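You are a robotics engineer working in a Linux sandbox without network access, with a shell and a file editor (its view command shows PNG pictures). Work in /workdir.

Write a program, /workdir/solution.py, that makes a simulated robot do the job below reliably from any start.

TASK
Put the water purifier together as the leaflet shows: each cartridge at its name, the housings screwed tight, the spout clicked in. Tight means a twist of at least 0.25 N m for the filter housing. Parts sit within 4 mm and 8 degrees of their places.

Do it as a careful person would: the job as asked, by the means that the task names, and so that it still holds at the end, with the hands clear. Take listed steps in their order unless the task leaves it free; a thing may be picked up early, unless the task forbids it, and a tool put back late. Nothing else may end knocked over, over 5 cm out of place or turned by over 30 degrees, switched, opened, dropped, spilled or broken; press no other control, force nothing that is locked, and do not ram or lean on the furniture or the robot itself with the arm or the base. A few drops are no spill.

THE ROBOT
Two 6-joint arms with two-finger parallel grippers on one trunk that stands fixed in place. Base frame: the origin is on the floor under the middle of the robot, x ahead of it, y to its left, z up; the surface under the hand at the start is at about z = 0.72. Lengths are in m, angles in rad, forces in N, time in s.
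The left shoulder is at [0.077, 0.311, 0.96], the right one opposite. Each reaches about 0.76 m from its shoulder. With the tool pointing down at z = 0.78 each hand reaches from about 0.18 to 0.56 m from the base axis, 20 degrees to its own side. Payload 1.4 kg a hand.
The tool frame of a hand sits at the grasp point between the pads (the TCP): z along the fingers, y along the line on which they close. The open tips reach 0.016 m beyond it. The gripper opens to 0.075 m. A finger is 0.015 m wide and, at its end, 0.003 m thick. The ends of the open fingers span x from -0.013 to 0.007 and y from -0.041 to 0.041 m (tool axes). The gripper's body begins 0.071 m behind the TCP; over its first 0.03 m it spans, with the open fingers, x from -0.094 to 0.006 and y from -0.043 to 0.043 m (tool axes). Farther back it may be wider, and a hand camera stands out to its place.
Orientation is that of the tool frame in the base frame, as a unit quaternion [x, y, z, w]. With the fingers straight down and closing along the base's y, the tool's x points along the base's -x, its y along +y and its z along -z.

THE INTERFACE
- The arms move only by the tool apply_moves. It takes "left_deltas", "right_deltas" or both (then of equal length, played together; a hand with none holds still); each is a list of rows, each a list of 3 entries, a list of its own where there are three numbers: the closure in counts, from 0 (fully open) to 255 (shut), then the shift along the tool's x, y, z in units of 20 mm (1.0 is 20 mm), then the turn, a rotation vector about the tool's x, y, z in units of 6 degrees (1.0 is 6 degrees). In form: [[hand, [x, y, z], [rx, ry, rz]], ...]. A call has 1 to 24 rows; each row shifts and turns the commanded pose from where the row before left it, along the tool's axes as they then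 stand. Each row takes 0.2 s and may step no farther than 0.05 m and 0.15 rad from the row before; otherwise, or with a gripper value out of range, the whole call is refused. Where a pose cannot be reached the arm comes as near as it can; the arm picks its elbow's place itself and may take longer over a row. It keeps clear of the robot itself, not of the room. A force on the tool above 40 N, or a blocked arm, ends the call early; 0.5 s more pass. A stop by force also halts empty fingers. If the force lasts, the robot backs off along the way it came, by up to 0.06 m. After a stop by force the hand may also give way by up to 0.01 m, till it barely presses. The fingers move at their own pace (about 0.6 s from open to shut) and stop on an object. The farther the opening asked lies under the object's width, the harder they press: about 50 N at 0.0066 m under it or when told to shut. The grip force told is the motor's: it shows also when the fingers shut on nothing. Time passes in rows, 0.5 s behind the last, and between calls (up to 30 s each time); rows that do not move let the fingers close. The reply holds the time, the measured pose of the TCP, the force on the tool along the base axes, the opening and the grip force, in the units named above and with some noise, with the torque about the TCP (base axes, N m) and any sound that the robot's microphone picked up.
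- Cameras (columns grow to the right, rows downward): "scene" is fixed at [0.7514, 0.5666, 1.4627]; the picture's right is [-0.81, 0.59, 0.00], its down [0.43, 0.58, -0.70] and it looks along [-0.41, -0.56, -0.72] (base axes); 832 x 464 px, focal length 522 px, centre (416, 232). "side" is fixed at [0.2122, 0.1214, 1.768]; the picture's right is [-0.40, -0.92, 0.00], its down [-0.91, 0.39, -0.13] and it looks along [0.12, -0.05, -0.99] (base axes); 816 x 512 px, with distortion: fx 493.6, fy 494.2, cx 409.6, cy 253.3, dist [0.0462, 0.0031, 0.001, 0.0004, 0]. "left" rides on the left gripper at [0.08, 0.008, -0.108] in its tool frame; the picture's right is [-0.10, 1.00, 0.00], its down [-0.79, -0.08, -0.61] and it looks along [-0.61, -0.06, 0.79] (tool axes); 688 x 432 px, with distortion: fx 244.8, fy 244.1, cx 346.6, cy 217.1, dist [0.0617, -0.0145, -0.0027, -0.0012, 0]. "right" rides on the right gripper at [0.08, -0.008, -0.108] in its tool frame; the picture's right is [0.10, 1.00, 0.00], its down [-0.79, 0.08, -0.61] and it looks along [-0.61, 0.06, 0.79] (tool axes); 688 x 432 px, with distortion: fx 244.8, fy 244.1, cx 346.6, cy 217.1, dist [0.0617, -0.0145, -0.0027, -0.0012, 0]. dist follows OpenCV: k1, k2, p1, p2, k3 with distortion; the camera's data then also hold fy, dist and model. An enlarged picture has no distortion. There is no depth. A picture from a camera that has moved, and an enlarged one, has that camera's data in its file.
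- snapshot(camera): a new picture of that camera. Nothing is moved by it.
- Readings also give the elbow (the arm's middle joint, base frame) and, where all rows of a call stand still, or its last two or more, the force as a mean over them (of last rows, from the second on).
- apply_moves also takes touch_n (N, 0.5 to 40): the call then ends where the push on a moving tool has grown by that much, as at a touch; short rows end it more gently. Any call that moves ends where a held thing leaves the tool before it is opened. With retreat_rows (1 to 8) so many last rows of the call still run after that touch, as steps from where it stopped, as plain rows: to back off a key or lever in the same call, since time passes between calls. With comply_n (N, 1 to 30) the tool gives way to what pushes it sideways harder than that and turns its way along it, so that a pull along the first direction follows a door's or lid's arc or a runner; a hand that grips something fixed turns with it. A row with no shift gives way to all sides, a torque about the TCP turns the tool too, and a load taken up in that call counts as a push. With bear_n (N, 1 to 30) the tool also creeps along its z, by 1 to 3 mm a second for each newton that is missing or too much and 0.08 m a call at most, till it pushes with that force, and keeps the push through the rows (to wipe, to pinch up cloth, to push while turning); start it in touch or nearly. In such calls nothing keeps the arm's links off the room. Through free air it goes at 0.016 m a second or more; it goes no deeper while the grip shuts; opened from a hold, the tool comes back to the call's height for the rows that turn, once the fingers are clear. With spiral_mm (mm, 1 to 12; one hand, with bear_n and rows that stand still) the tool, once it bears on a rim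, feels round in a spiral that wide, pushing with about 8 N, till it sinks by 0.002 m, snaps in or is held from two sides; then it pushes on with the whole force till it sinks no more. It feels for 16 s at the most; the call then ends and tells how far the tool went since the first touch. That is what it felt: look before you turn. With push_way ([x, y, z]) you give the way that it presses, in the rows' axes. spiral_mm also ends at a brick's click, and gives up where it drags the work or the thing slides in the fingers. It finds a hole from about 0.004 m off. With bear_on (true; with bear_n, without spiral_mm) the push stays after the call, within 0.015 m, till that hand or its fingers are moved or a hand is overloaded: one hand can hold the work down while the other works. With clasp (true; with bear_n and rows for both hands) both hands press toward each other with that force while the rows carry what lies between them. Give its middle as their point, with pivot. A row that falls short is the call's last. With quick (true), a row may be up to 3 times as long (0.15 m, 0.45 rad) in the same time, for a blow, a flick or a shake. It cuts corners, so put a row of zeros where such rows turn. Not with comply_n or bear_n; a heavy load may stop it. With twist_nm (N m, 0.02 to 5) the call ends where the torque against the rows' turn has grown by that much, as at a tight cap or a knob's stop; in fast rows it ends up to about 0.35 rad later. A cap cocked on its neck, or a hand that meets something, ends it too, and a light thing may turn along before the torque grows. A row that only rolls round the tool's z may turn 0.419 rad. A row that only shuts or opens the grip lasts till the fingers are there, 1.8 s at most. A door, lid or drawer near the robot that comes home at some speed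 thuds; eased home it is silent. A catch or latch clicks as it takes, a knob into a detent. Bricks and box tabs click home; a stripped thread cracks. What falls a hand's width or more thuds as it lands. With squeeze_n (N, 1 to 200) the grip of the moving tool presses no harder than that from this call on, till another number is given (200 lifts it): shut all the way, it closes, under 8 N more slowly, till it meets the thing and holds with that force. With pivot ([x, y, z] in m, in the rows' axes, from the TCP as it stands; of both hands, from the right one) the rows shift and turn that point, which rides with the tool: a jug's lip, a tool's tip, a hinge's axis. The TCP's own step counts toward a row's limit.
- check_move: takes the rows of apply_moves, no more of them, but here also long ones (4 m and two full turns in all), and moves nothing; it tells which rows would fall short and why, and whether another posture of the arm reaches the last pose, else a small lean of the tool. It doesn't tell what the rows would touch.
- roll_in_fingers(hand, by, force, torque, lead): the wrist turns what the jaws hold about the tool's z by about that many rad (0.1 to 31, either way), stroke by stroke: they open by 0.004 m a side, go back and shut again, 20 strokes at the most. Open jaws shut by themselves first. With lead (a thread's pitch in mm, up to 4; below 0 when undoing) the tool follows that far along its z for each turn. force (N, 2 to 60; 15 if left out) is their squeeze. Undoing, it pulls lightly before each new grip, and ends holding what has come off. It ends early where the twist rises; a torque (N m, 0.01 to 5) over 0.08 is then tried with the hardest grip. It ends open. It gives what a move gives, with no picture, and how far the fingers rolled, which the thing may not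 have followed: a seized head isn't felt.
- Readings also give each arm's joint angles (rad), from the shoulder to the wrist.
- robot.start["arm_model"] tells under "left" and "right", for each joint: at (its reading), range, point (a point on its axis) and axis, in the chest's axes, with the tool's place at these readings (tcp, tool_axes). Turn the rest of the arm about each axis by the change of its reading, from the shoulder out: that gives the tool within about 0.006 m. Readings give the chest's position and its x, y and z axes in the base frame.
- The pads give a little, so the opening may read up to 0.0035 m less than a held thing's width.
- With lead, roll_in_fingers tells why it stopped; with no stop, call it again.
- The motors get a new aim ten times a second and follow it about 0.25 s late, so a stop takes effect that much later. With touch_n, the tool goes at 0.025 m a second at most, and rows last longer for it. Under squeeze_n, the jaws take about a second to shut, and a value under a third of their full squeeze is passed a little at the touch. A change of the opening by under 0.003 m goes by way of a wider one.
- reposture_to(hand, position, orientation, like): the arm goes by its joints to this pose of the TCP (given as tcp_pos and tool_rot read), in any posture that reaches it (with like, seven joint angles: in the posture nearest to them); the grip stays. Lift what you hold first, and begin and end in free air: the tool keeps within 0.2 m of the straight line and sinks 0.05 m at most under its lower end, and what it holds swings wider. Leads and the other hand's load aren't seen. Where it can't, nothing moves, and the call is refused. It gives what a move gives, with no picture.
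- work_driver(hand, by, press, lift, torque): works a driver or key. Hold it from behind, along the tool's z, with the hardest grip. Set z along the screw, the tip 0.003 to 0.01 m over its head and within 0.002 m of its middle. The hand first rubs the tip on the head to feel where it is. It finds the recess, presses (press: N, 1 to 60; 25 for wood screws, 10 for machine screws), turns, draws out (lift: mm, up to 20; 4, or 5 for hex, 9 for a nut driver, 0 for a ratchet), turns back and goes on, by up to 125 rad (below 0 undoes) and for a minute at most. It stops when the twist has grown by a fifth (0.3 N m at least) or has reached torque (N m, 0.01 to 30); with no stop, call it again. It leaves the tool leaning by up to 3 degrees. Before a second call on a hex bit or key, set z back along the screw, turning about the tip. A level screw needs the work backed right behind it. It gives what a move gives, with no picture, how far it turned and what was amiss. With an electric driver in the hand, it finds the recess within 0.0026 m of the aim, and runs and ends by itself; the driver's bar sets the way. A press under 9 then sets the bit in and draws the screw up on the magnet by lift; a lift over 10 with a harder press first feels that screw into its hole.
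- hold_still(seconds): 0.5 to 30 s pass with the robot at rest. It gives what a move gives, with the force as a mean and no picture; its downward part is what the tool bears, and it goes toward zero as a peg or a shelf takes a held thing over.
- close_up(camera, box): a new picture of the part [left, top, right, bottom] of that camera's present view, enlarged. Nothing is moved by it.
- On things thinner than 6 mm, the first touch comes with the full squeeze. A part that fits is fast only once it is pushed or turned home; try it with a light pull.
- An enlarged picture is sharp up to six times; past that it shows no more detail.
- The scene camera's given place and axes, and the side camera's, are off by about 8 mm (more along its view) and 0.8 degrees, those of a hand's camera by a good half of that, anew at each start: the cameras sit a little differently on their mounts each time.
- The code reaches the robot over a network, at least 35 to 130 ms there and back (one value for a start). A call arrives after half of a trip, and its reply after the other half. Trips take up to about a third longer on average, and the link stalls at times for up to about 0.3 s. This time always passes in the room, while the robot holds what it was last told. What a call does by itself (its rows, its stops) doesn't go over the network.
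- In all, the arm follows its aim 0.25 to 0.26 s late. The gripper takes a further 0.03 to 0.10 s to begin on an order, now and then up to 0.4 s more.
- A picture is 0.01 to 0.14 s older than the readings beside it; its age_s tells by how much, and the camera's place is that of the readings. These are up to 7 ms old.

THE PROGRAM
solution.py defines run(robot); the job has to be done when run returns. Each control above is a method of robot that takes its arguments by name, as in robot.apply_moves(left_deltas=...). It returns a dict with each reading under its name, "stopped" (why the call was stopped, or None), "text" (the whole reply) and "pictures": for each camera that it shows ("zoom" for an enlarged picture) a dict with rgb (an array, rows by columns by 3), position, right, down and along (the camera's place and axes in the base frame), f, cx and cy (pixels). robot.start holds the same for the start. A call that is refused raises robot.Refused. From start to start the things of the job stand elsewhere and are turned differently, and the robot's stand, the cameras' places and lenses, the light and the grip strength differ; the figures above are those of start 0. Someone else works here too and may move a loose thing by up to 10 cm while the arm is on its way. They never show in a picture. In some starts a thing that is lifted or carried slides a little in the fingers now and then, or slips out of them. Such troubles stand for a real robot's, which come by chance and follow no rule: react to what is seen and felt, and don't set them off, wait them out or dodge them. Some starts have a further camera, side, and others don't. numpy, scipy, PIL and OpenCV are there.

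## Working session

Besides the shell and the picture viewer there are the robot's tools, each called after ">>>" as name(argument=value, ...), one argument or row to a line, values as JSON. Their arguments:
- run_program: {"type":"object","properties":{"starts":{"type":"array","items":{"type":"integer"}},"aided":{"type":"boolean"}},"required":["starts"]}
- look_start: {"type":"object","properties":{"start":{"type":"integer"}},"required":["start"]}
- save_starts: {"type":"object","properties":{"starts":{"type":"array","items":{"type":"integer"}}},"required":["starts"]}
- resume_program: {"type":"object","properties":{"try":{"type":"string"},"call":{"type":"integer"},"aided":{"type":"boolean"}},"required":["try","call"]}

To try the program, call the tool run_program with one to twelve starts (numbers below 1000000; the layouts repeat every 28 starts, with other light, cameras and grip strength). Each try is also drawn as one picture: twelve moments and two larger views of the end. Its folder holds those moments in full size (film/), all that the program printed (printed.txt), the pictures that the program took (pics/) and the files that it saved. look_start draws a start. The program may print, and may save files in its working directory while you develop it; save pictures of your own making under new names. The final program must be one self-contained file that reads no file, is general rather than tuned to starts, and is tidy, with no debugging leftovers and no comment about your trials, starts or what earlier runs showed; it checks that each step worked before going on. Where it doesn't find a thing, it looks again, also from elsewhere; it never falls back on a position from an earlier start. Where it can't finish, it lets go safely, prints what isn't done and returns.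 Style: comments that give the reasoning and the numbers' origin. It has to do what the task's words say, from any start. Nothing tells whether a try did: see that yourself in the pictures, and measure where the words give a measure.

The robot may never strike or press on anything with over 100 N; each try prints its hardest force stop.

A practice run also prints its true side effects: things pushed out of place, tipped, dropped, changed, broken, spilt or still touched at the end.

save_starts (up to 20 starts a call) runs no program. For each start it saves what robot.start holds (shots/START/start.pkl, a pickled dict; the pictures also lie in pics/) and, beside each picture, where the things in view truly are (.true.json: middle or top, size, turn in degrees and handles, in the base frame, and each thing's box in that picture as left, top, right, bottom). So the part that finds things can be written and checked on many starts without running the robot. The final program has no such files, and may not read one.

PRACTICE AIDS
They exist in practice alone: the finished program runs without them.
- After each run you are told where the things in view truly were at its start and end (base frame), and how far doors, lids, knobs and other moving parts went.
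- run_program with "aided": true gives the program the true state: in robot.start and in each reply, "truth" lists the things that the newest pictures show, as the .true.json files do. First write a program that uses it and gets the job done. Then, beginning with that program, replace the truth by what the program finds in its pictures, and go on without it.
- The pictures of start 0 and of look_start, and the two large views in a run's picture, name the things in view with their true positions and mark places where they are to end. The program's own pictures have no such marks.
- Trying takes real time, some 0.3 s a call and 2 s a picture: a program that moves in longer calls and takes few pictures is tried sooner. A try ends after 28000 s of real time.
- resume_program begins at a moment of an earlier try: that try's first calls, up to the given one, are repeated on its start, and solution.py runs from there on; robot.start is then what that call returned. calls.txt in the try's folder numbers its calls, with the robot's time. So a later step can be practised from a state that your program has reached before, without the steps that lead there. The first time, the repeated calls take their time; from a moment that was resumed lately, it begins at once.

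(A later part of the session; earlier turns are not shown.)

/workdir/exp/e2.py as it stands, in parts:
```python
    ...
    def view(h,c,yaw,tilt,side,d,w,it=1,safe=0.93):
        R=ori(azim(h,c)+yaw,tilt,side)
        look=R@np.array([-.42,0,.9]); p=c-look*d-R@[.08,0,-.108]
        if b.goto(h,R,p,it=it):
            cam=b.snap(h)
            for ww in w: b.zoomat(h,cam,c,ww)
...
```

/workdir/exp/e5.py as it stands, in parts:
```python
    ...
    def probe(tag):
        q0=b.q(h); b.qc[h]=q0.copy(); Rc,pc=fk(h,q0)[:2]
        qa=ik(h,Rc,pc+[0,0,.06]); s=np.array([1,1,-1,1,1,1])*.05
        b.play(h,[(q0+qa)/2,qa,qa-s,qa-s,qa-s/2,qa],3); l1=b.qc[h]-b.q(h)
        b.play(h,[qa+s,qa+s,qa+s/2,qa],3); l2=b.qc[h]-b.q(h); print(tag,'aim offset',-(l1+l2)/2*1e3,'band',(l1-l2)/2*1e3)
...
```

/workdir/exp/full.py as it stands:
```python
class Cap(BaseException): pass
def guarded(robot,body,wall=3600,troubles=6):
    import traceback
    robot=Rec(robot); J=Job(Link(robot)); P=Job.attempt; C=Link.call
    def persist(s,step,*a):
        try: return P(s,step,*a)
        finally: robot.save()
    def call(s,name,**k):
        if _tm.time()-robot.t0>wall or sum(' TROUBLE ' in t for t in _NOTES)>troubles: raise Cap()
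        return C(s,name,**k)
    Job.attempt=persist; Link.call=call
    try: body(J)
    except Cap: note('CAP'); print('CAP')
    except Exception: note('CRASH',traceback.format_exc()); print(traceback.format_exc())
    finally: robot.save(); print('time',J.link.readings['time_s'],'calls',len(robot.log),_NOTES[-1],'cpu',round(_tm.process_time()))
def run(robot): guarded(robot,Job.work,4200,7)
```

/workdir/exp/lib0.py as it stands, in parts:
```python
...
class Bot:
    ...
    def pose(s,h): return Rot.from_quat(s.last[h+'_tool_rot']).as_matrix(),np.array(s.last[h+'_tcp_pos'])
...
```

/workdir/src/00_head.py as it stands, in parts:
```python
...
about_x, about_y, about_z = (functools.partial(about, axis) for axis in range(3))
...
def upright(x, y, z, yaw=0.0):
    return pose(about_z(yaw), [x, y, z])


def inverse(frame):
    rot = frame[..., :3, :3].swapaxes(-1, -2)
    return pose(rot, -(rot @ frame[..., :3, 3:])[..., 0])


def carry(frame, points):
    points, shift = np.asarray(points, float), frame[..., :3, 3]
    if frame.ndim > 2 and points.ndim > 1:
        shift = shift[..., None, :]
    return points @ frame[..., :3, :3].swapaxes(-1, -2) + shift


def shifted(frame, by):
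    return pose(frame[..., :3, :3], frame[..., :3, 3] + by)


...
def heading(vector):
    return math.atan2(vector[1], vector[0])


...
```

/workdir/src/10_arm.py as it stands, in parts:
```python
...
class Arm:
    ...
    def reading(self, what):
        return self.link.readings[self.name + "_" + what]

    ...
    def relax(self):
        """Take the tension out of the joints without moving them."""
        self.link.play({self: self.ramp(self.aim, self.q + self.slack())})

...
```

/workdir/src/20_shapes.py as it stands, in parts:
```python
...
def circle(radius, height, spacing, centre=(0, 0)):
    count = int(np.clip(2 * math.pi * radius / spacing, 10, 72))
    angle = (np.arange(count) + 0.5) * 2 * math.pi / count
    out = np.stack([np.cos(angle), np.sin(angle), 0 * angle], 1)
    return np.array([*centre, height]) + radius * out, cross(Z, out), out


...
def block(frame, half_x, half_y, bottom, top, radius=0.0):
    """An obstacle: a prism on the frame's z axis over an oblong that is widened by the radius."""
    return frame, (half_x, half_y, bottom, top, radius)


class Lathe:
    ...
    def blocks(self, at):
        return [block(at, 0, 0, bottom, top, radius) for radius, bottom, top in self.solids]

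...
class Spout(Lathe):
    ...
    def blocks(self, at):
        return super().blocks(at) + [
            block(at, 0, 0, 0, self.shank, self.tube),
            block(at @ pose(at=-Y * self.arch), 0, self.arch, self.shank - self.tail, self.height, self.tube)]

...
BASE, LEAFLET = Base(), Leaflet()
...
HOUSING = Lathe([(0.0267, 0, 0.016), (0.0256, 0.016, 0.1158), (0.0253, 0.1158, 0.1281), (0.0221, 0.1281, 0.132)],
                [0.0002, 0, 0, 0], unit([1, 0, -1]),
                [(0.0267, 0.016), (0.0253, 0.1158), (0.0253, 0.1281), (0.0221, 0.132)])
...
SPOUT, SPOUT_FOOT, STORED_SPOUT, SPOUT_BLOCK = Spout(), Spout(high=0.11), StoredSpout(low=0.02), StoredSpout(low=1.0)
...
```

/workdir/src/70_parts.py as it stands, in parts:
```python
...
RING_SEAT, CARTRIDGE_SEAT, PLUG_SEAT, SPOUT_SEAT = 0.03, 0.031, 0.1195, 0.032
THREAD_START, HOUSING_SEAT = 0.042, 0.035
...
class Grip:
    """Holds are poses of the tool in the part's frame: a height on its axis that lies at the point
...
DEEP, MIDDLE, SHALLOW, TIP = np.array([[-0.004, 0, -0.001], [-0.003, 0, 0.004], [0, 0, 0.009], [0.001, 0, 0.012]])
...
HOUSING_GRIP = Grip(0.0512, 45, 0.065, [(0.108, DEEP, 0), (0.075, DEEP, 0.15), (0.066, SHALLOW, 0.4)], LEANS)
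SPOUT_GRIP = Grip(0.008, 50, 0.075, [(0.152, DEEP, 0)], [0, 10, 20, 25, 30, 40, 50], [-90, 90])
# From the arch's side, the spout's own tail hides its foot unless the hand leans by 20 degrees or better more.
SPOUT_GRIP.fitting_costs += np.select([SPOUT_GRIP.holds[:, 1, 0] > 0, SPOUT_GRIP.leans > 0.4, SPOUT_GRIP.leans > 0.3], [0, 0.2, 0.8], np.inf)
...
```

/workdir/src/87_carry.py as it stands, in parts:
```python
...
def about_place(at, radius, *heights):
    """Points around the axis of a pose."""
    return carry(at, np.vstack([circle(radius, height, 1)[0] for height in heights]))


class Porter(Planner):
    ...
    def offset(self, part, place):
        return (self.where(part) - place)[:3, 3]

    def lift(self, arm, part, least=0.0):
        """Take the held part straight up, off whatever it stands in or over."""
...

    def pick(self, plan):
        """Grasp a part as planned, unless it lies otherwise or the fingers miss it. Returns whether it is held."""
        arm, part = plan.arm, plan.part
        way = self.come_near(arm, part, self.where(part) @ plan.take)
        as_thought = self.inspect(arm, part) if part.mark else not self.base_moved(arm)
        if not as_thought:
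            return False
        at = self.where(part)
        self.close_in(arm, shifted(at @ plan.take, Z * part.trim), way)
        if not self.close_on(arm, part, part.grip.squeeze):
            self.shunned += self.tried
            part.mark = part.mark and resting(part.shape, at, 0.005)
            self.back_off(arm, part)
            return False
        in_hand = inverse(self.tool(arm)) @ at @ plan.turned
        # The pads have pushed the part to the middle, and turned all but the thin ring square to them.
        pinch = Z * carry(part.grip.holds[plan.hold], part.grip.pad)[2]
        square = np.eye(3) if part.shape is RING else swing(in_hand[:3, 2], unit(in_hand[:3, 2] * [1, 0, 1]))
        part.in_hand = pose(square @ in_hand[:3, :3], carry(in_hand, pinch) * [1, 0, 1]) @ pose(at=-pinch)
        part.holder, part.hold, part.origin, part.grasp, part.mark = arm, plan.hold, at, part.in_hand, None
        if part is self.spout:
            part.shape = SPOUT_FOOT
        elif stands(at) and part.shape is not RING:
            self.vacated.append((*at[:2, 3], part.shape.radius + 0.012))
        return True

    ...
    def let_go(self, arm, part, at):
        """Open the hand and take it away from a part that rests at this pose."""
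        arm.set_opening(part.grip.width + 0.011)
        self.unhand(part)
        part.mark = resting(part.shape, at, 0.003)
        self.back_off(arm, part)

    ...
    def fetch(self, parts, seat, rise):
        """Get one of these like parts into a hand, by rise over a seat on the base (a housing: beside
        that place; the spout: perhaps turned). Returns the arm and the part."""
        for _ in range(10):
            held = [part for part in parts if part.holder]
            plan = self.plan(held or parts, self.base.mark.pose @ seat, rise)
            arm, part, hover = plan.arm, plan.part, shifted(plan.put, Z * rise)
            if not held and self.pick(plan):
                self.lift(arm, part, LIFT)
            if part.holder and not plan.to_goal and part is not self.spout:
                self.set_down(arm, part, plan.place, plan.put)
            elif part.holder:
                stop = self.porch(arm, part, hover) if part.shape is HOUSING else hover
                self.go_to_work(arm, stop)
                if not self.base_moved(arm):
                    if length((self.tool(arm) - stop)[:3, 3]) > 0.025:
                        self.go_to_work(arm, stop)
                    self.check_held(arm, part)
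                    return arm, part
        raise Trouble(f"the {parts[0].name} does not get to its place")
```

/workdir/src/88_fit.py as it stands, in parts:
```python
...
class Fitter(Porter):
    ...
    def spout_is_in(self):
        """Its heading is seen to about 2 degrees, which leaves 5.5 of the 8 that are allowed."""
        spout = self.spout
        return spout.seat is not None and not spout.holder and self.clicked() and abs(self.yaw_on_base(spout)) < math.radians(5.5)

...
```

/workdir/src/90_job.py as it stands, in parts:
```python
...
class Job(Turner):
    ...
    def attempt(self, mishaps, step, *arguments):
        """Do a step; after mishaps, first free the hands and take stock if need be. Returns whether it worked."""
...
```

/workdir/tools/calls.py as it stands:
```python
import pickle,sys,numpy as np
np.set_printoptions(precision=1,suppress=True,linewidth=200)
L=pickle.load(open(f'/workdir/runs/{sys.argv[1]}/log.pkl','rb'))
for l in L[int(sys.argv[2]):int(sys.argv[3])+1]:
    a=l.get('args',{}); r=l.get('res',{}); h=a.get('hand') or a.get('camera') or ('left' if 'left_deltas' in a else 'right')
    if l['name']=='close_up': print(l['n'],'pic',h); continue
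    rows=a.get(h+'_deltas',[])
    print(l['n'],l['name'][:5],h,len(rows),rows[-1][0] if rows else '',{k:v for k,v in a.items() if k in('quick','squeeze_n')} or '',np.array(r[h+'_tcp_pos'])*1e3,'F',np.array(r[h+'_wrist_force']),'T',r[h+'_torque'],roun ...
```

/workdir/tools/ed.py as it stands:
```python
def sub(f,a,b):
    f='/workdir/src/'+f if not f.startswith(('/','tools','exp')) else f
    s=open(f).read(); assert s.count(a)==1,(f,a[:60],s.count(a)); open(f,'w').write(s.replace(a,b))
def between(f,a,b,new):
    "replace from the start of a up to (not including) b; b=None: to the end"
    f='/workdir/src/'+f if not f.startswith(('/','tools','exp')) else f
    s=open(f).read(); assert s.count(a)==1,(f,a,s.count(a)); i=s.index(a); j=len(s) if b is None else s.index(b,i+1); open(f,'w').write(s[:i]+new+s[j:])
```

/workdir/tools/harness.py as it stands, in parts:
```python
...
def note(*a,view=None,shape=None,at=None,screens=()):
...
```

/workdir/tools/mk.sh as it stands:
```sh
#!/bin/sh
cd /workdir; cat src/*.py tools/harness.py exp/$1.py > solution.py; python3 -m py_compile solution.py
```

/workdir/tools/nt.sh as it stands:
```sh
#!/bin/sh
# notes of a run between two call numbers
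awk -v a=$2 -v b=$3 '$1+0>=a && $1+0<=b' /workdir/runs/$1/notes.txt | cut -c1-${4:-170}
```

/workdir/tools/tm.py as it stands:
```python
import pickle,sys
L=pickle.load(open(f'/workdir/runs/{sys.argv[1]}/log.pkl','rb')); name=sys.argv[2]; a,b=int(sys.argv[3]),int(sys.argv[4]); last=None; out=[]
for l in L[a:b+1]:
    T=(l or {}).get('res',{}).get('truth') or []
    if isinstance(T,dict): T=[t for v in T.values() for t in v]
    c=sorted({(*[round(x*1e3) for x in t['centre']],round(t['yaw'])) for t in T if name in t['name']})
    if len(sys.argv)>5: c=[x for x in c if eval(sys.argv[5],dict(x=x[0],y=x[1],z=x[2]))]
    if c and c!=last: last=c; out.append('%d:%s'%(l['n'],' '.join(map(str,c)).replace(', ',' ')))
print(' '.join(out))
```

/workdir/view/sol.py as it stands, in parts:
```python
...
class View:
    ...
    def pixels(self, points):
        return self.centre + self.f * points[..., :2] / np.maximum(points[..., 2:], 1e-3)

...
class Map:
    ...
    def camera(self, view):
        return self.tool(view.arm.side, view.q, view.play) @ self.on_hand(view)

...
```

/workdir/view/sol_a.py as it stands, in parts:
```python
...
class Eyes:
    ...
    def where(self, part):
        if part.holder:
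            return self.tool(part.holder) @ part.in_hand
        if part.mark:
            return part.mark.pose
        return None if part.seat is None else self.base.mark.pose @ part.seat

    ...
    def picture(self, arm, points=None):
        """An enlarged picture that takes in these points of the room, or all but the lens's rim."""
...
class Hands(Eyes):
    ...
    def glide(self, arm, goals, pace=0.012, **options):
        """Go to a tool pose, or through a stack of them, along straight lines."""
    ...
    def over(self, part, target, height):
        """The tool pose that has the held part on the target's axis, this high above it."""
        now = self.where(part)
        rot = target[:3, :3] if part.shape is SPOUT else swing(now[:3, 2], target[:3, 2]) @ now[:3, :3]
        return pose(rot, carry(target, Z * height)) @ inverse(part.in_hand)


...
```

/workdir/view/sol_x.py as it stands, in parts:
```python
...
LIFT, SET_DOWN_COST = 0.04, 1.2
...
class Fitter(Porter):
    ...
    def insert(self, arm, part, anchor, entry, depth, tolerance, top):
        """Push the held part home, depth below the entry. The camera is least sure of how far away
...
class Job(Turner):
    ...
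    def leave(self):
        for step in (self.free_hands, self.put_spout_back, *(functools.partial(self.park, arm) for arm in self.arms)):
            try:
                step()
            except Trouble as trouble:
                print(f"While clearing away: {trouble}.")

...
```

View /workdir/view/a.png

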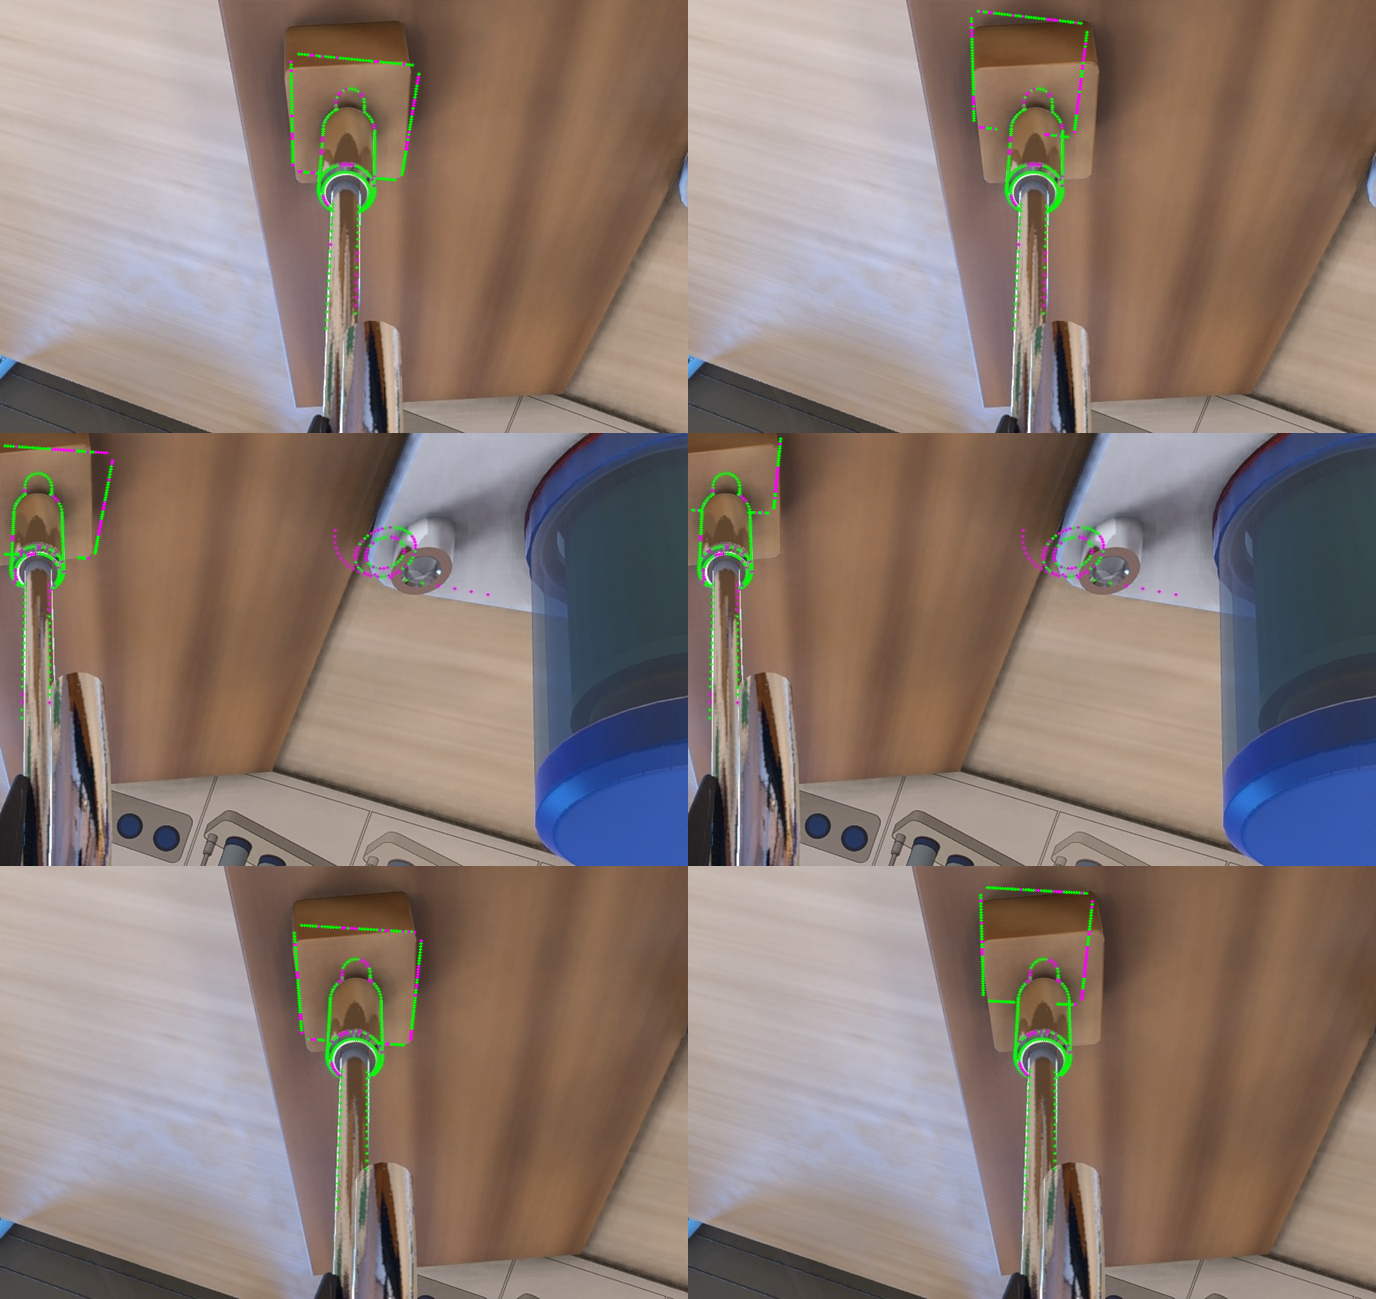

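```bash
cd /workdir; export OMP_NUM_THREADS=1; cp src_bak_032/20_shapes.py src/; python3 - <<'E'
import sys; sys.path.insert(0,'tools')
from ed import *
sub('87_carry.py','''    def pick(self, plan):''','''    def draw_spout(self, arm, part):
        """Lift the spout out of its block. If the stem jams and takes the block along, let go of it
        where it was: the strip of wood before its foot then looks as it did before the lift."""
        def strip(view, at, margin):
            x, y = np.meshgrid(np.arange(12 - margin, 36 + margin), np.arange(-30 - margin, 31 + margin))
            points = np.stack([x, y, 0 * x], -1) @ facing.T / 1000 + at[:3, 3] + Z * STORED_SPOUT.deep
            return view.probe(view.pixels(carry(inverse(self.chart.camera(view)), points)), 1.5)

        first = self.picture(arm, about_place(part.origin, 0.05, 0, 0.02))
        facing = about_z(heading(-self.offset(part, self.chart.camera(first))))
        wood = strip(first, part.origin, 0)
        # It has sagged to one side of its hole; upright it has play all round.
        self.unjam(arm, part)
        self.lift(arm, part, LIFT)
        second = self.picture(arm, about_place(part.origin, 0.05, 0, 0.02 + LIFT))
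        stayed, came = (cv2.matchTemplate(strip(second, at, 4), wood, cv2.TM_CCOEFF_NORMED).max()
                        for at in (part.origin, self.where(part)))
        note("BLOCK stayed", stayed, "came", came, np.array(arm.reading("wrist_force")))
        if came > max(stayed + 0.1, 0.7):
            self.glide(arm, shifted(part.origin, -0.001 * Z) @ inverse(part.in_hand), 0.004)
            arm.relax()
            self.shunned += self.tried
            self.let_go(arm, part, part.origin)

    def unjam(self, arm, part):
        self.glide(arm, self.over(part, pose(at=part.origin[:3, 3])), 0.002)

    def pick(self, plan):''')
sub('87_carry.py','''            if not held and self.pick(plan):
                self.lift(arm, part, LIFT)
''','''            picked = not held and self.pick(plan)
            if picked and part is self.spout and part.seat is None:
                self.draw_spout(arm, part)
            elif picked:
                self.lift(arm, part, LIFT)
''')
E
cat /tmp/t16.py; cat > /tmp/v3.py <<'E'
import sys; sys.path.insert(0,'/workdir/tools')
from off import *
G=Grip(0.008, 50, 0.075, [(0.152, DEEP, 0)], [0, 10, 20, 25, 30, 35, 40, 50], [-90, 90])
for r,z in ((0.02,-0.02),(0.012,-0.01)):
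  under = carry(inverse(G.holds), circle(r, z, 1)[0]); print(((under[..., 0] - 0.08) / (under[..., 2] + 0.108)).max(1)[::2])
print(G.fitting_costs, SPOUT_GRIP.fitting_costs)
E
python3 /tmp/v3.py; cat exp/s2.py
```

```text
exec(open('/workdir/tools/off.py').read())
print(BASE.socket,BASE.socket_top,BASE.top)
for lean,h in ((10,.152),(20,.152),(25,.152),(30,.152),(30,.146),(35,.146),(40,.146),(40,.14),(50,.14)):
    out=[]
    for rise in (.04,.03):
      for off in (0,30,60):
        D=np.arange(.3,.7,.002); rot=hand_axes(np.radians(off),np.radians(lean))
        tools=pose(rot,np.stack([.06+D,-.3+0*D,TABLE+SPOUT_SEAT+h+rise+0*D],1)-rot@DEEP)
        ok=leeway(backward(-1,tools))>.07; out.append(round(D[ok].max(),3) if ok.any() else 0)
    hold=pose(hand_axes(0,np.radians(lean)),Z*h-hand_axes(0,np.radians(lean))@DEEP)
    sl=lambda r,z:round(float(((lambda u:(u[:,0]-.08)/(u[:,2]+.108))(carry(inverse(hold),circle(r,z,1)[0]))).max()),3)
    arch=np.array([[-(.028-.032*math.cos(a)),0,.169+.032*math.sin(a)] for a in np.linspace(0,math.pi,19)])
    print(lean,h,out,'slope foot',sl(.005,0),'socket',sl(.011,-.005),'body gap arch side',round(carry(inverse(hold),arch)[:,2].min()+.071,3),'shank side',round(carry(inverse(hold),arch*[-1,1,1])[:,2].min()+.071,3))
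[-0.23 -0.13 -0.02  0.03  0.08  0.13  0.19  0.3 ]
[-0.27 -0.17 -0.07 -0.02  0.03  0.08  0.13  0.24]
[0.3  0.3  0.   0.   0.05 0.05 0.5  0.5   inf  inf  inf  inf  inf  inf  inf  inf] [0.3   inf 0.    inf 0.05 0.85 0.5  0.7   inf  inf  inf  inf  inf  inf]
def run(robot):
    robot=Rec(robot); J=Survey(Link(robot))
    try:
        J.survey()
        for p in [J.base]+J.parts:
            if p.mark: note('FOUND',p.name,carry(p.mark.pose,p.shape.middle),p.mark.pose[:3,2],heading(p.mark.pose[:3,0]))
        print('missing',[p.name for p in J.missing()])
        checkpoint(J,'survey'); np.save('bare.npy',J.bare)
    finally: robot.save()
```

```bash
cd /workdir; export OMP_NUM_THREADS=1; python3 - <<'E'
import sys; sys.path.insert(0,'tools')
from ed import *
sub('70_parts.py','''[0, 10, 20, 25, 30, 40, 50], [-90, 90])
''','''[0, 10, 20, 25, 30, 34], [-90, 90])
# Its socket is so small that it just shows at the last two leans, which reach 25 and 45 mm farther.
SPOUT_GRIP.fitting_costs[-4:] = 2.5, 2.5, 6, 6
''')
E
cat > exp/wedge.py <<'E'
exec_note=None
def body(J):
    J.attempt(0,J.survey)
    for n in BASE.necks: J.fixtures+=HOUSING.blocks(J.base.mark.pose@upright(*n,HOUSING_SEAT))
    U=Job.unjam; count=[0]
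    def unjam(s,arm,part):
        count[0]+=1
        if count[0]<=PROVOKE(s):
            note('PROVOKE')
            s.glide(arm,part.origin@pose(about_x(0.045)@about_y(0.02))@inverse(part.in_hand),0.002)
        else: U(s,arm,part)
    Job.unjam=unjam
    for k in range(3):
        if not J.spout_is_in(): J.attempt(k,J.put_spout,upright(*BASE.socket,SPOUT_SEAT))
    J.leave(); print('in',J.spout_is_in())
    for t in _NOTES:
        if 'BLOCK' in t or 'PROVOKE' in t or 'PLAN' in t: print(t)
def PROVOKE(s): return 1
E
cat exp/full.py exp/wedge.py > exp/w1.py; echo 'def run(robot): guarded(robot,body,1500,4)' >> exp/w1.py; sh tools/mk.sh w1; grep -n "def \|class " tools/mock.py
```

```text
6:def note(*a,**k):
9:class MLink(Link):
10:    def __init__(s):
12:    def put(s,arm,q):
14:    def call(s,name,**k): s.calls+=1
15:    def play(s,aims,**o):
26:class V:
27:    def forget(s): pass
28:class MJob(Job):
30:    def survey(s):
33:    def picture(s,arm,points=None): s.link.pics+=1; return V()
34:    def look(s,arm,points,things,widely=False): s.link.pics+=1; return things
35:    def observe_held(s,v,p): return True
36:    def find_base(s,v): return True
37:    def inspect(s,arm,part): s.link.pics+=1; return True
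38:    def close_on(s,arm,part,sq): s.link.width=part.grip.width; return super().close_on(arm,part,sq)
39:    def find_at(s,part,seat,arm=None): s.link.pics+=1; part.mark=resting(part.shape,s.base.mark.pose@seat,.001)
40:    def tighten(s,seat): s.link.turned=0; s.tightening=True; super().tighten(seat); s.tightening=False
```

>>> run_program(
  starts=[38,60,66,62,64,65],
  aided=true,
)

```text
start 38: the program ran to its end; ended at 162 s after 111 calls; force stops 0; side effects: none; picture: runs/033_start38/film.png
truly, at the start (base frame, m): purifier base middle [0.379, 0.083, 0.745], turned -34.0 degrees; seal ring middle [0.335, 0.306, 0.738], turned -90.0 degrees; sediment cartridge middle [0.451, 0.455, 0.778], turned -132.0 degrees; end plug middle [0.568, 0.381, 0.733], turned -98.0 degrees; seal ring middle [0.425, 0.306, 0.738], turned -90.0 degrees; carbon cartridge middle [0.513, 0.514, 0.77], turned 88.0 degrees; end plug middle [0.237, 0.25, 0.733], turned 53.0 degrees; seal ring middle [0.515, 0.306, 0.738], turned -90.0 degrees; mineral cartridge middle [0.221, 0.421, 0.737], turned 85.0 degrees; end plug middle [0.605, 0.319, 0.733], turned -3.0 degrees; filter housing middle [0.276, -0.076, 0.746], turned -179.0 degrees; filter housing middle [0.414, -0.292, 0.794], turned 18.0 degrees; filter housing middle [0.57, -0.13, 0.746], turned -5.0 degrees; purifier spout middle [0.273, -0.305, 0.834], turned -102.0 degrees; housing board middle [0.379, -0.275, 0.736], turned -101.0 degrees; post cap middle [0.305, 0.782, 0.737], turned -90.0 degrees
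truly, at the end (base frame, m): purifier base middle [0.379, 0.083, 0.745], turned -34.0 degrees; seal ring middle [0.335, 0.306, 0.738], turned -90.0 degrees; sediment cartridge middle [0.451, 0.455, 0.778], turned -132.0 degrees; end plug middle [0.568, 0.381, 0.733], turned -98.0 degrees; seal ring middle [0.425, 0.306, 0.738], turned -90.0 degrees; carbon cartridge middle [0.513, 0.514, 0.77], turned 88.0 degrees; end plug middle [0.237, 0.25, 0.733], turned 53.0 degrees; seal ring middle [0.515, 0.306, 0.738], turned -90.0 degrees; mineral cartridge middle [0.221, 0.421, 0.737], turned 85.0 degrees; end plug middle [0.605, 0.319, 0.733], turned -3.0 degrees; filter housing middle [0.276, -0.076, 0.746], turned -179.0 degrees; filter housing middle [0.401, -0.293, 0.794], turned 17.0 degrees; filter housing middle [0.57, -0.13, 0.746], turned -5.0 degrees; purifier spout middle [0.485, 0.02, 0.853], turned -32.0 degrees; cartridge board middle [0.425, 0.37, 0.731], turned -90.0 degrees; housing board middle [0.367, -0.276, 0.736], turned -102.0 degrees
in True
48 PLAN spout 3.277 right 30 True [0.492 0.031 0.752] 0 1 0
57 PROVOKE
60 BLOCK stayed 0.1723 came 0.229 [-0.4  1.2 -3.6]
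time 161.8 calls 112 111 wall 237 robot 205 cpu 20

start 60: the program ran to its end; ended at 165 s after 116 calls; force stops 0; side effects: none; picture: runs/033_start60/film.png
truly, at the start (base frame, m): purifier base middle [0.45, -0.127, 0.745], turned -91.0 degrees; seal ring middle [0.343, 0.083, 0.738], turned -91.0 degrees; sediment cartridge middle [0.428, 0.186, 0.778], turned -70.0 degrees; end plug middle [0.354, 0.293, 0.733], turned -92.0 degrees; seal ring middle [0.433, 0.082, 0.738], turned -91.0 degrees; carbon cartridge middle [0.499, 0.302, 0.77], turned -178.0 degrees; end plug middle [0.57, -0.051, 0.733], turned 9.0 degrees; seal ring middle [0.523, 0.081, 0.738], turned -91.0 degrees; mineral cartridge middle [0.278, 0.261, 0.77], turned -99.0 degrees; end plug middle [0.538, 0.263, 0.733], turned -176.0 degrees; filter housing middle [0.278, -0.313, 0.786], turned -33.0 degrees; filter housing middle [0.344, -0.315, 0.747], turned -165.0 degrees; filter housing middle [0.582, -0.223, 0.786], turned -41.0 degrees; purifier spout middle [0.284, -0.545, 0.834], turned -78.0 degrees; corner post middle [0.305, 0.645, 0.793], turned -90.0 degrees; post cap middle [0.305, 0.582, 0.737], turned -90.0 degrees
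truly, at the end (base frame, m): purifier base middle [0.45, -0.127, 0.745], turned -91.0 degrees; seal ring middle [0.343, 0.083, 0.738], turned -91.0 degrees; sediment cartridge middle [0.428, 0.186, 0.778], turned -70.0 degrees; end plug middle [0.354, 0.293, 0.733], turned -92.0 degrees; seal ring middle [0.433, 0.082, 0.738], turned -91.0 degrees; carbon cartridge middle [0.499, 0.302, 0.77], turned -178.0 degrees; end plug middle [0.57, -0.051, 0.733], turned 9.0 degrees; seal ring middle [0.523, 0.081, 0.738], turned -91.0 degrees; mineral cartridge middle [0.278, 0.261, 0.77], turned -99.0 degrees; end plug middle [0.538, 0.263, 0.733], turned -176.0 degrees; filter housing middle [0.278, -0.313, 0.786], turned -33.0 degrees; filter housing middle [0.335, -0.313, 0.747], turned 1.0 degrees; filter housing middle [0.582, -0.223, 0.786], turned -41.0 degrees; purifier spout middle [0.454, -0.25, 0.853], turned -90.0 degrees; housing board middle [0.355, -0.473, 0.736], turned -79.0 degrees; side rail middle [0.44, 0.461, 0.742], turned 0.0 degrees
in True
23 PLAN spout 1.109 right 25 True [ 0.467 -0.257  0.752] 0 1 0
34 PROVOKE
37 BLOCK stayed 0.3715 came 0.9841 [ 0.7 -0.4 -6.3]
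41 PLAN spout 1.897 right 20 True [ 0.467 -0.257  0.752] 0 1 0
52 BLOCK stayed 0.9145 came 0.06526 [-0.5 -0.5 -3.3]
time 164.9 calls 117 116 wall 223 robot 203 cpu 17

start 66: the program ran to its end; ended at 281 s after 176 calls; force stops 0; side effects: none; picture: runs/033_start66/film.png
truly, at the start (base frame, m): purifier base middle [0.379, 0.084, 0.745], turned -34.0 degrees; seal ring middle [0.335, 0.306, 0.738], turned -90.0 degrees; sediment cartridge middle [0.451, 0.455, 0.778], turned -132.0 degrees; end plug middle [0.568, 0.381, 0.733], turned -98.0 degrees; seal ring middle [0.425, 0.306, 0.738], turned -90.0 degrees; carbon cartridge middle [0.513, 0.514, 0.77], turned 88.0 degrees; end plug middle [0.237, 0.25, 0.733], turned 53.0 degrees; seal ring middle [0.515, 0.306, 0.738], turned -90.0 degrees; mineral cartridge middle [0.221, 0.421, 0.737], turned 85.0 degrees; end plug middle [0.605, 0.319, 0.733], turned -3.0 degrees; filter housing middle [0.276, -0.076, 0.746], turned -179.0 degrees; filter housing middle [0.414, -0.292, 0.794], turned 18.0 degrees; filter housing middle [0.57, -0.13, 0.746], turned -5.0 degrees; purifier spout middle [0.273, -0.305, 0.834], turned -102.0 degrees; housing board middle [0.379, -0.275, 0.736], turned -101.0 degrees; cartridge board middle [0.425, 0.37, 0.731], turned -90.0 degrees
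truly, at the end (base frame, m): purifier base middle [0.379, 0.084, 0.745], turned -34.0 degrees; seal ring middle [0.335, 0.306, 0.738], turned -90.0 degrees; sediment cartridge middle [0.451, 0.455, 0.778], turned -132.0 degrees; end plug middle [0.568, 0.381, 0.733], turned -98.0 degrees; seal ring middle [0.425, 0.306, 0.738], turned -90.0 degrees; carbon cartridge middle [0.513, 0.514, 0.77], turned 88.0 degrees; end plug middle [0.237, 0.25, 0.733], turned 53.0 degrees; seal ring middle [0.515, 0.306, 0.738], turned -90.0 degrees; mineral cartridge middle [0.221, 0.421, 0.737], turned 85.0 degrees; end plug middle [0.605, 0.319, 0.733], turned -3.0 degrees; filter housing middle [0.276, -0.076, 0.746], turned -179.0 degrees; filter housing middle [0.401, -0.29, 0.794], turned 19.0 degrees; filter housing middle [0.57, -0.13, 0.746], turned -5.0 degrees; purifier spout middle [0.482, 0.023, 0.853], turned -41.0 degrees; housing board middle [0.366, -0.274, 0.736], turned -101.0 degrees; cartridge board middle [0.425, 0.37, 0.731], turned -90.0 degrees
Mishap: the spout does not come to rest over its place.
in True
24 PLAN spout 3.25 right 30 True [0.492 0.029 0.752] 0 1 0
33 PROVOKE
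36 BLOCK stayed 0.01317 came 0.1726 [ 0.5  0.9 -3.7]
153 PLAN spout 4.101 right 30 True [0.494 0.033 0.752] 0 1 0
time 281.3 calls 177 176 wall 446 robot 423 cpu 19

start 62: the program ran to its end; ended at 211 s after 138 calls; force stops 0; side effects: none; picture: runs/033_start62/film.png
truly, at the start (base frame, m): purifier base middle [0.468, 0.067, 0.745], turned -90.0 degrees; seal ring middle [0.377, 0.275, 0.738], turned -89.0 degrees; sediment cartridge middle [0.452, 0.495, 0.77], turned 42.0 degrees; end plug middle [0.247, 0.293, 0.733], turned 101.0 degrees; seal ring middle [0.467, 0.277, 0.738], turned -89.0 degrees; carbon cartridge middle [0.548, 0.506, 0.77], turned 141.0 degrees; end plug middle [0.579, 0.157, 0.733], turned -110.0 degrees; seal ring middle [0.557, 0.279, 0.738], turned -89.0 degrees; mineral cartridge middle [0.269, 0.425, 0.77], turned -68.0 degrees; end plug middle [0.304, 0.516, 0.733], turned -122.0 degrees; filter housing middle [0.244, -0.18, 0.786], turned 117.0 degrees; filter housing middle [0.338, -0.118, 0.786], turned 17.0 degrees; filter housing middle [0.463, -0.28, 0.794], turned 176.0 degrees; purifier spout middle [0.38, -0.334, 0.834], turned -88.0 degrees; cartridge board middle [0.466, 0.341, 0.731], turned -89.0 degrees; housing board middle [0.477, -0.281, 0.736], turned -88.0 degrees
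truly, at the end (base frame, m): purifier base middle [0.468, 0.067, 0.745], turned -90.0 degrees; seal ring middle [0.377, 0.275, 0.738], turned -89.0 degrees; sediment cartridge middle [0.452, 0.495, 0.77], turned 42.0 degrees; end plug middle [0.247, 0.293, 0.733], turned 101.0 degrees; seal ring middle [0.467, 0.277, 0.738], turned -89.0 degrees; carbon cartridge middle [0.548, 0.506, 0.77], turned 141.0 degrees; end plug middle [0.579, 0.157, 0.733], turned -110.0 degrees; seal ring middle [0.557, 0.279, 0.738], turned -89.0 degrees; mineral cartridge middle [0.269, 0.425, 0.77], turned -68.0 degrees; end plug middle [0.304, 0.516, 0.733], turned -122.0 degrees; filter housing middle [0.244, -0.18, 0.786], turned 117.0 degrees; filter housing middle [0.338, -0.118, 0.786], turned 17.0 degrees; filter housing middle [0.406, -0.295, 0.794], turned 169.0 degrees; purifier spout middle [0.473, -0.055, 0.853], turned -90.0 degrees; housing board middle [0.436, -0.294, 0.736], turned -96.0 degrees; tea packet middle [0.43, -0.54, 0.731], turned -82.0 degrees
Mishap: the spout is not where it was.
in True
23 PLAN spout 1.042 right 25 True [ 0.492 -0.057  0.752] 0 1 0
33 PROVOKE
36 BLOCK stayed 0.3092 came 0.9679 [-0.1  1.1 -6.8]
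40 PLAN spout 1.837 right 25 True [ 0.492 -0.057  0.752] 0 1 0
43 PLAN spout 1.833 right 25 True [ 0.492 -0.057  0.752] 0 1 0
67 PLAN spout 2.127 right 25 True [ 0.492 -0.058  0.752] 0 1 0
80 BLOCK stayed 0.892 came 0.08646 [ 1.1  0.1 -2.8]
time 210.6 calls 139 138 wall 298 robot 265 cpu 25

start 64: the program ran to its end; ended at 445 s after 235 calls; force stops 0; side effects: none; picture: runs/033_start64/film.png
truly, at the start (base frame, m): purifier base middle [0.405, 0.089, 0.745], turned -84.0 degrees; seal ring middle [0.321, 0.305, 0.738], turned -91.0 degrees; sediment cartridge middle [0.375, 0.503, 0.77], turned 87.0 degrees; end plug middle [0.283, 0.034, 0.733], turned -169.0 degrees; seal ring middle [0.411, 0.304, 0.738], turned -91.0 degrees; carbon cartridge middle [0.388, 0.404, 0.778], turned 56.0 degrees; end plug middle [0.59, 0.073, 0.733], turned 121.0 degrees; seal ring middle [0.501, 0.304, 0.738], turned -91.0 degrees; mineral cartridge middle [0.328, 0.409, 0.778], turned 8.0 degrees; end plug middle [0.483, 0.526, 0.733], turned -83.0 degrees; filter housing middle [0.342, -0.249, 0.794], turned -171.0 degrees; filter housing middle [0.484, -0.125, 0.747], turned 176.0 degrees; filter housing middle [0.546, -0.107, 0.747], turned -8.0 degrees; purifier spout middle [0.348, -0.322, 0.834], turned -95.0 degrees; cartridge board middle [0.411, 0.368, 0.731], turned -91.0 degrees; housing board middle [0.45, -0.281, 0.736], turned -95.0 degrees
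truly, at the end (base frame, m): purifier base middle [0.405, 0.089, 0.745], turned -84.0 degrees; seal ring middle [0.321, 0.305, 0.738], turned -91.0 degrees; sediment cartridge middle [0.375, 0.503, 0.77], turned 87.0 degrees; end plug middle [0.283, 0.034, 0.733], turned -169.0 degrees; seal ring middle [0.411, 0.304, 0.738], turned -91.0 degrees; carbon cartridge middle [0.388, 0.404, 0.778], turned 56.0 degrees; end plug middle [0.59, 0.073, 0.733], turned 121.0 degrees; seal ring middle [0.501, 0.304, 0.738], turned -91.0 degrees; mineral cartridge middle [0.328, 0.409, 0.778], turned 8.0 degrees; end plug middle [0.483, 0.526, 0.733], turned -83.0 degrees; filter housing middle [0.216, -0.213, 0.746], turned -94.0 degrees; filter housing middle [0.484, -0.125, 0.747], turned 176.0 degrees; filter housing middle [0.546, -0.107, 0.747], turned -8.0 degrees; purifier spout middle [0.466, -0.374, 0.731], turned 105.0 degrees; cartridge board middle [0.411, 0.368, 0.731], turned -91.0 degrees; housing board middle [0.41, -0.285, 0.736], turned -99.0 degrees
Mishap: the spout is not where it was.
Mishap: the spout is not to be seen.
Mishap: the spout is not to be seen.
in False
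20 PLAN spout 1.044 right 25 True [ 0.441 -0.029  0.752] 0 1 0
34 PROVOKE
37 BLOCK stayed 0.3469 came 0.9587 [ 0.7 -0.2 -7.5]
41 PLAN spout 1.843 right 25 True [ 0.441 -0.029  0.752] 0 1 0
time 444.9 calls 236 235 wall 594 robot 509 cpu 76

start 65: the program ran to its end; ended at 511 s after 294 calls; force stops 0; side effects: none; picture: runs/033_start65/film.png
truly, at the start (base frame, m): purifier base middle [0.483, -0.071, 0.745], turned 172.0 degrees; seal ring middle [0.355, 0.153, 0.738], turned -86.0 degrees; sediment cartridge middle [0.506, 0.295, 0.778], turned 153.0 degrees; end plug middle [0.374, 0.373, 0.733], turned 153.0 degrees; seal ring middle [0.445, 0.159, 0.738], turned -86.0 degrees; carbon cartridge middle [0.569, 0.319, 0.778], turned -67.0 degrees; end plug middle [0.395, 0.074, 0.733], turned -7.0 degrees; seal ring middle [0.535, 0.164, 0.738], turned -86.0 degrees; mineral cartridge middle [0.434, 0.313, 0.778], turned 81.0 degrees; end plug middle [0.572, 0.38, 0.733], turned -94.0 degrees; filter housing middle [0.28, -0.319, 0.786], turned 173.0 degrees; filter housing middle [0.505, -0.407, 0.794], turned -54.0 degrees; filter housing middle [0.56, -0.308, 0.794], turned 101.0 degrees; purifier spout middle [0.425, -0.471, 0.834], turned -71.0 degrees; cartridge board middle [0.441, 0.222, 0.731], turned -86.0 degrees; side rail middle [0.49, 0.511, 0.742], turned 0.0 degrees
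truly, at the end (base frame, m): purifier base middle [0.483, -0.071, 0.745], turned 172.0 degrees; seal ring middle [0.355, 0.153, 0.738], turned -86.0 degrees; sediment cartridge middle [0.506, 0.295, 0.778], turned 153.0 degrees; end plug middle [0.374, 0.373, 0.733], turned 153.0 degrees; seal ring middle [0.445, 0.159, 0.738], turned -86.0 degrees; carbon cartridge middle [0.569, 0.319, 0.778], turned -67.0 degrees; end plug middle [0.395, 0.074, 0.733], turned -7.0 degrees; seal ring middle [0.535, 0.164, 0.738], turned -86.0 degrees; mineral cartridge middle [0.434, 0.313, 0.778], turned 81.0 degrees; end plug middle [0.572, 0.38, 0.733], turned -94.0 degrees; filter housing middle [0.28, -0.319, 0.786], turned 173.0 degrees; filter housing middle [0.462, -0.426, 0.794], turned -67.0 degrees; filter housing middle [0.511, -0.34, 0.794], turned 97.0 degrees; purifier spout middle [0.362, -0.061, 0.853], turned 171.0 degrees; housing board middle [0.473, -0.402, 0.736], turned -71.0 degrees; side rail middle [0.49, 0.511, 0.742], turned 0.0 degrees
Mishap: the spout is not where it was.
in True
50 PLAN spout 3.062 right 25 False [ 0.35  -0.088  0.752] 50 1 0
61 PROVOKE
64 BLOCK stayed 0.6255 came 0.9862 [ 0.3 -0.8 -7.8]
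68 PLAN spout 3.824 right 20 False [ 0.35  -0.088  0.752] 50 1 0
78 PLAN spout 4.471 right 25 False [ 0.35  -0.086  0.752] 50 1 0
151 PLAN spout 4.395 right 25 False [ 0.35  -0.086  0.752] -150 1 0
165 BLOCK stayed 0.8781 came 0.1039 [-0.3 -0.3 -3.9]
263 PLAN spout 0.6712 right 10 True [ 0.35  -0.087  0.752] 0 1 0
time 511.4 calls 295 294 wall 684 robot 611 cpu 62
```

```bash
cd /workdir; for r in 033_start62 033_start64; do python3 tools/calls.py $r 30 46; python3 tools/tm.py $r spout 30 60;  python3 tools/tm.py $r "housing board" 0 60; done; python3 tools/tm.py 033_start65 spout 58 80; sh tools/nt.sh 033_start64 36 50 160; ls runs/033_start64/pics | head -40
```

```text
30 apply right 5 173  [ 402.2 -332.7  880.3] F [-0.2 -1.3  1.7] T [0.02, 0.07, 0.07] 24.1  
31 apply right 2 173 {'quick': True} [ 405.3 -333.8  882. ] F [-0.3 -0.3 -0.7] T [0.02, -0.03, 0.0] 24.1  
32 apply right 2 255 {'squeeze_n': 50} [ 405.3 -333.6  882. ] F [-0.3 -0.8  0.1] T [0.04, -0.01, -0.01] 8.1  
33 pic right
34 apply right 7 255  [ 399.8 -336.4  882.8] F [6.  1.2 1.6] T [-0.09, 0.49, -0.1] 8.1  
35 apply right 10 255  [ 380.8 -334.1  909.2] F [-0.1  1.1 -6.8] T [-0.12, 0.07, -0.02] 8.1  
36 pic right
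37 apply right 12 255  [ 381.3 -332.4  886.9] F [-7.4 -1.5 16.8] T [0.06, 0.86, 0.08] 8.1  
38 apply right 1 255  [ 381.1 -332.2  888.1] F [-2.  -0.7  3.6] T [0.03, -0.01, 0.03] 8.1  
39 apply right 2 190 {'squeeze_n': 200} [ 381.  -332.1  888.1] F [-2.5 -0.6  0.7] T [0.0, -0.09, 0.01] 18.7  
40 apply right 10 190  [ 350.3 -331.7  956.7] F [ 0.   1.4 -3. ] T [-0.05, -0.08, -0.08] 18.7  
41 apply right 11 173  [ 401.7 -333.2  957.6] F [ 0.2 -0.8  2. ] T [-0.03, -0.08, 0.1] 23.9  
42 repos right 0   [ 401.9 -333.5  958.1] F [0.8 0.2 0.7] T [-0.02, -0.03, -0.01] 23.9  
43 pic right
44 apply right 6 173  [ 363.3 -335.6  928.8] F [ 4.1 -0.2  1. ] T [0.04, 0.08, 0.07] 23.9  
45 repos right 0   [ 363.3 -334.8  928.6] F [ 1.  -0.4  0.5] T [-0.02, 0.0, 0.02] 23.9  
46 pic right
30:(380 -334 834 -88) 32:(380 -334 834 -89) 34:(377 -334 834 -89) 35:(353 -332 862 -89) 37:(350 -332 844 -89) 39:(350 -335 844 -87) 40:(333 -343 834 -78)
0:(477 -281 736 -88) 34:(477 -281 737 -88) 35:(446 -281 756 -91) 36:(446 -281 756 -92) 37:(439 -286 736 -93) 40:(436 -294 736 -96)
30 apply right 2 173 {'quick': True} [ 374.4 -325.6  889.4] F [-0.6  0.6 -0.1] T [-0.02, -0.01, -0.04] 24.7  
31 apply right 2 173 {'quick': True} [ 372.2 -326.   888.9] F [-0.5 -0.8  0.2] T [0.06, 0.05, 0.02] 24.7  
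32 apply right 2 173 {'quick': True} [ 372.3 -326.5  889. ] F [ 0.2  0.9 -0.2] T [-0.02, 0.0, -0.02] 24.7  
33 apply right 2 255 {'squeeze_n': 50} [ 372.3 -326.4  889. ] F [ 0.5  0.2 -1. ] T [0.01, -0.04, -0.03] 8.1  
34 pic right
35 apply right 7 255  [ 367.1 -327.6  889.4] F [6.1 1.7 1.6] T [-0.09, 0.46, -0.07] 8.1  
36 apply right 10 255  [ 349.1 -326.1  920.5] F [ 0.7 -0.2 -7.5] T [-0.15, 0.06, -0.06] 8.1  
37 pic right
38 apply right 14 255  [ 384.2 -326.5  901.9] F [-0.4 -0.6  9. ] T [0.07, 0.4, 0.09] 8.1  
39 apply right 1 255  [ 385.2 -326.7  903.2] F [ 0.  -0.8  1.8] T [0.08, 0.16, 0.01] 8.1  
40 apply right 2 190 {'squeeze_n': 200} [ 385.2 -326.7  903.3] F [ 1.3 -0.3 -0.2] T [0.02, -0.02, 0.06] 18.8  
41 apply right 10 190  [ 381.3 -327.1  977.2] F [ 0.7  0.2 -3.4] T [0.0, -0.13, -0.03] 18.8  
42 apply right 5 173  [ 369.7 -325.1  963.9] F [-0.6 -0.6  1.7] T [-0.07, -0.09, -0.08] 23.8  
43 repos right 0   [ 370.  -326.   964.4] F [-0.5 -0.6 -0.7] T [-0.01, 0.01, -0.04] 23.8  
44 pic right
45 apply right 9 173  [ 312.8 -414.6 1016.3] F [-5.   1.7 -2.4] T [0.05, -0.11, 0.03] 23.8  
46 apply left 13 0  [ 227.2  567.3 1007.3] F [-1.4 -3.9 -2.2] T [-0.11, -0.03, 0.04] 75.2  
30:(348 -322 834 -95) 35:(345 -323 834 -95) 36:(322 -321 866 -95) 38:(349 -324 856 -95) 40:(466 -374 733 114) 41:(466 -374 731 105)
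0:(450 -281 736 -95) 35:(450 -281 737 -95) 36:(420 -282 760 -98) 38:(410 -285 736 -99)
58:(425 -471 834 -71) 60:(425 -472 834 -73) 62:(422 -473 834 -72) 63:(403 -470 859 -72) 65:(408 -475 837 -74) 66:(408 -475 836 -74) 67:(399 -487 834 -58)
37 BLOCK stayed 0.3469 came 0.9587 [ 0.7 -0.2 -7.5]
41 PLAN spout 1.843 right 25 True [ 0.441 -0.029  0.752] 0 1 0
41 travel right 1 1 1 [ 0.361 -0.324  0.957]
44 observe spout None
44 examine spout ((0 0 1 -124)) 1 [ 0.365 -0.325  0.852] [-0.013 -0.009  1.   ]
44 observe spout None
44 examine spout ((0 0 1 -94)) 1 [ 0.364 -0.324  0.852] [-0.016 -0.001  1.   ]
44 observe spout None
44 TROUBLE the spout is not where it was
44 wall 110 robot 84
44 travel right 1 1 1 [ 0.3 -0.4  1. ]
000_left.json
000_left.png
000_right.json
000_right.png
000_scene.json
000_scene.png
000_side.json
000_side.png
002_zoom.json
002_zoom.png
003_zoom.json
003_zoom.png
006_zoom.json
006_zoom.png
007_zoom.json
007_zoom.png
009_zoom.json
009_zoom.png
010_zoom.json
010_zoom.png
013_zoom.json
013_zoom.png
014_zoom.json
014_zoom.png
016_zoom.json
016_zoom.png
017_zoom.json
017_zoom.png
020_zoom.json
020_zoom.png
021_zoom.json
021_zoom.png
024_zoom.json
024_zoom.png
030_zoom.json
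030_zoom.png
041_zoom.json
041_zoom.png
045_zoom.json
045_zoom.png
```

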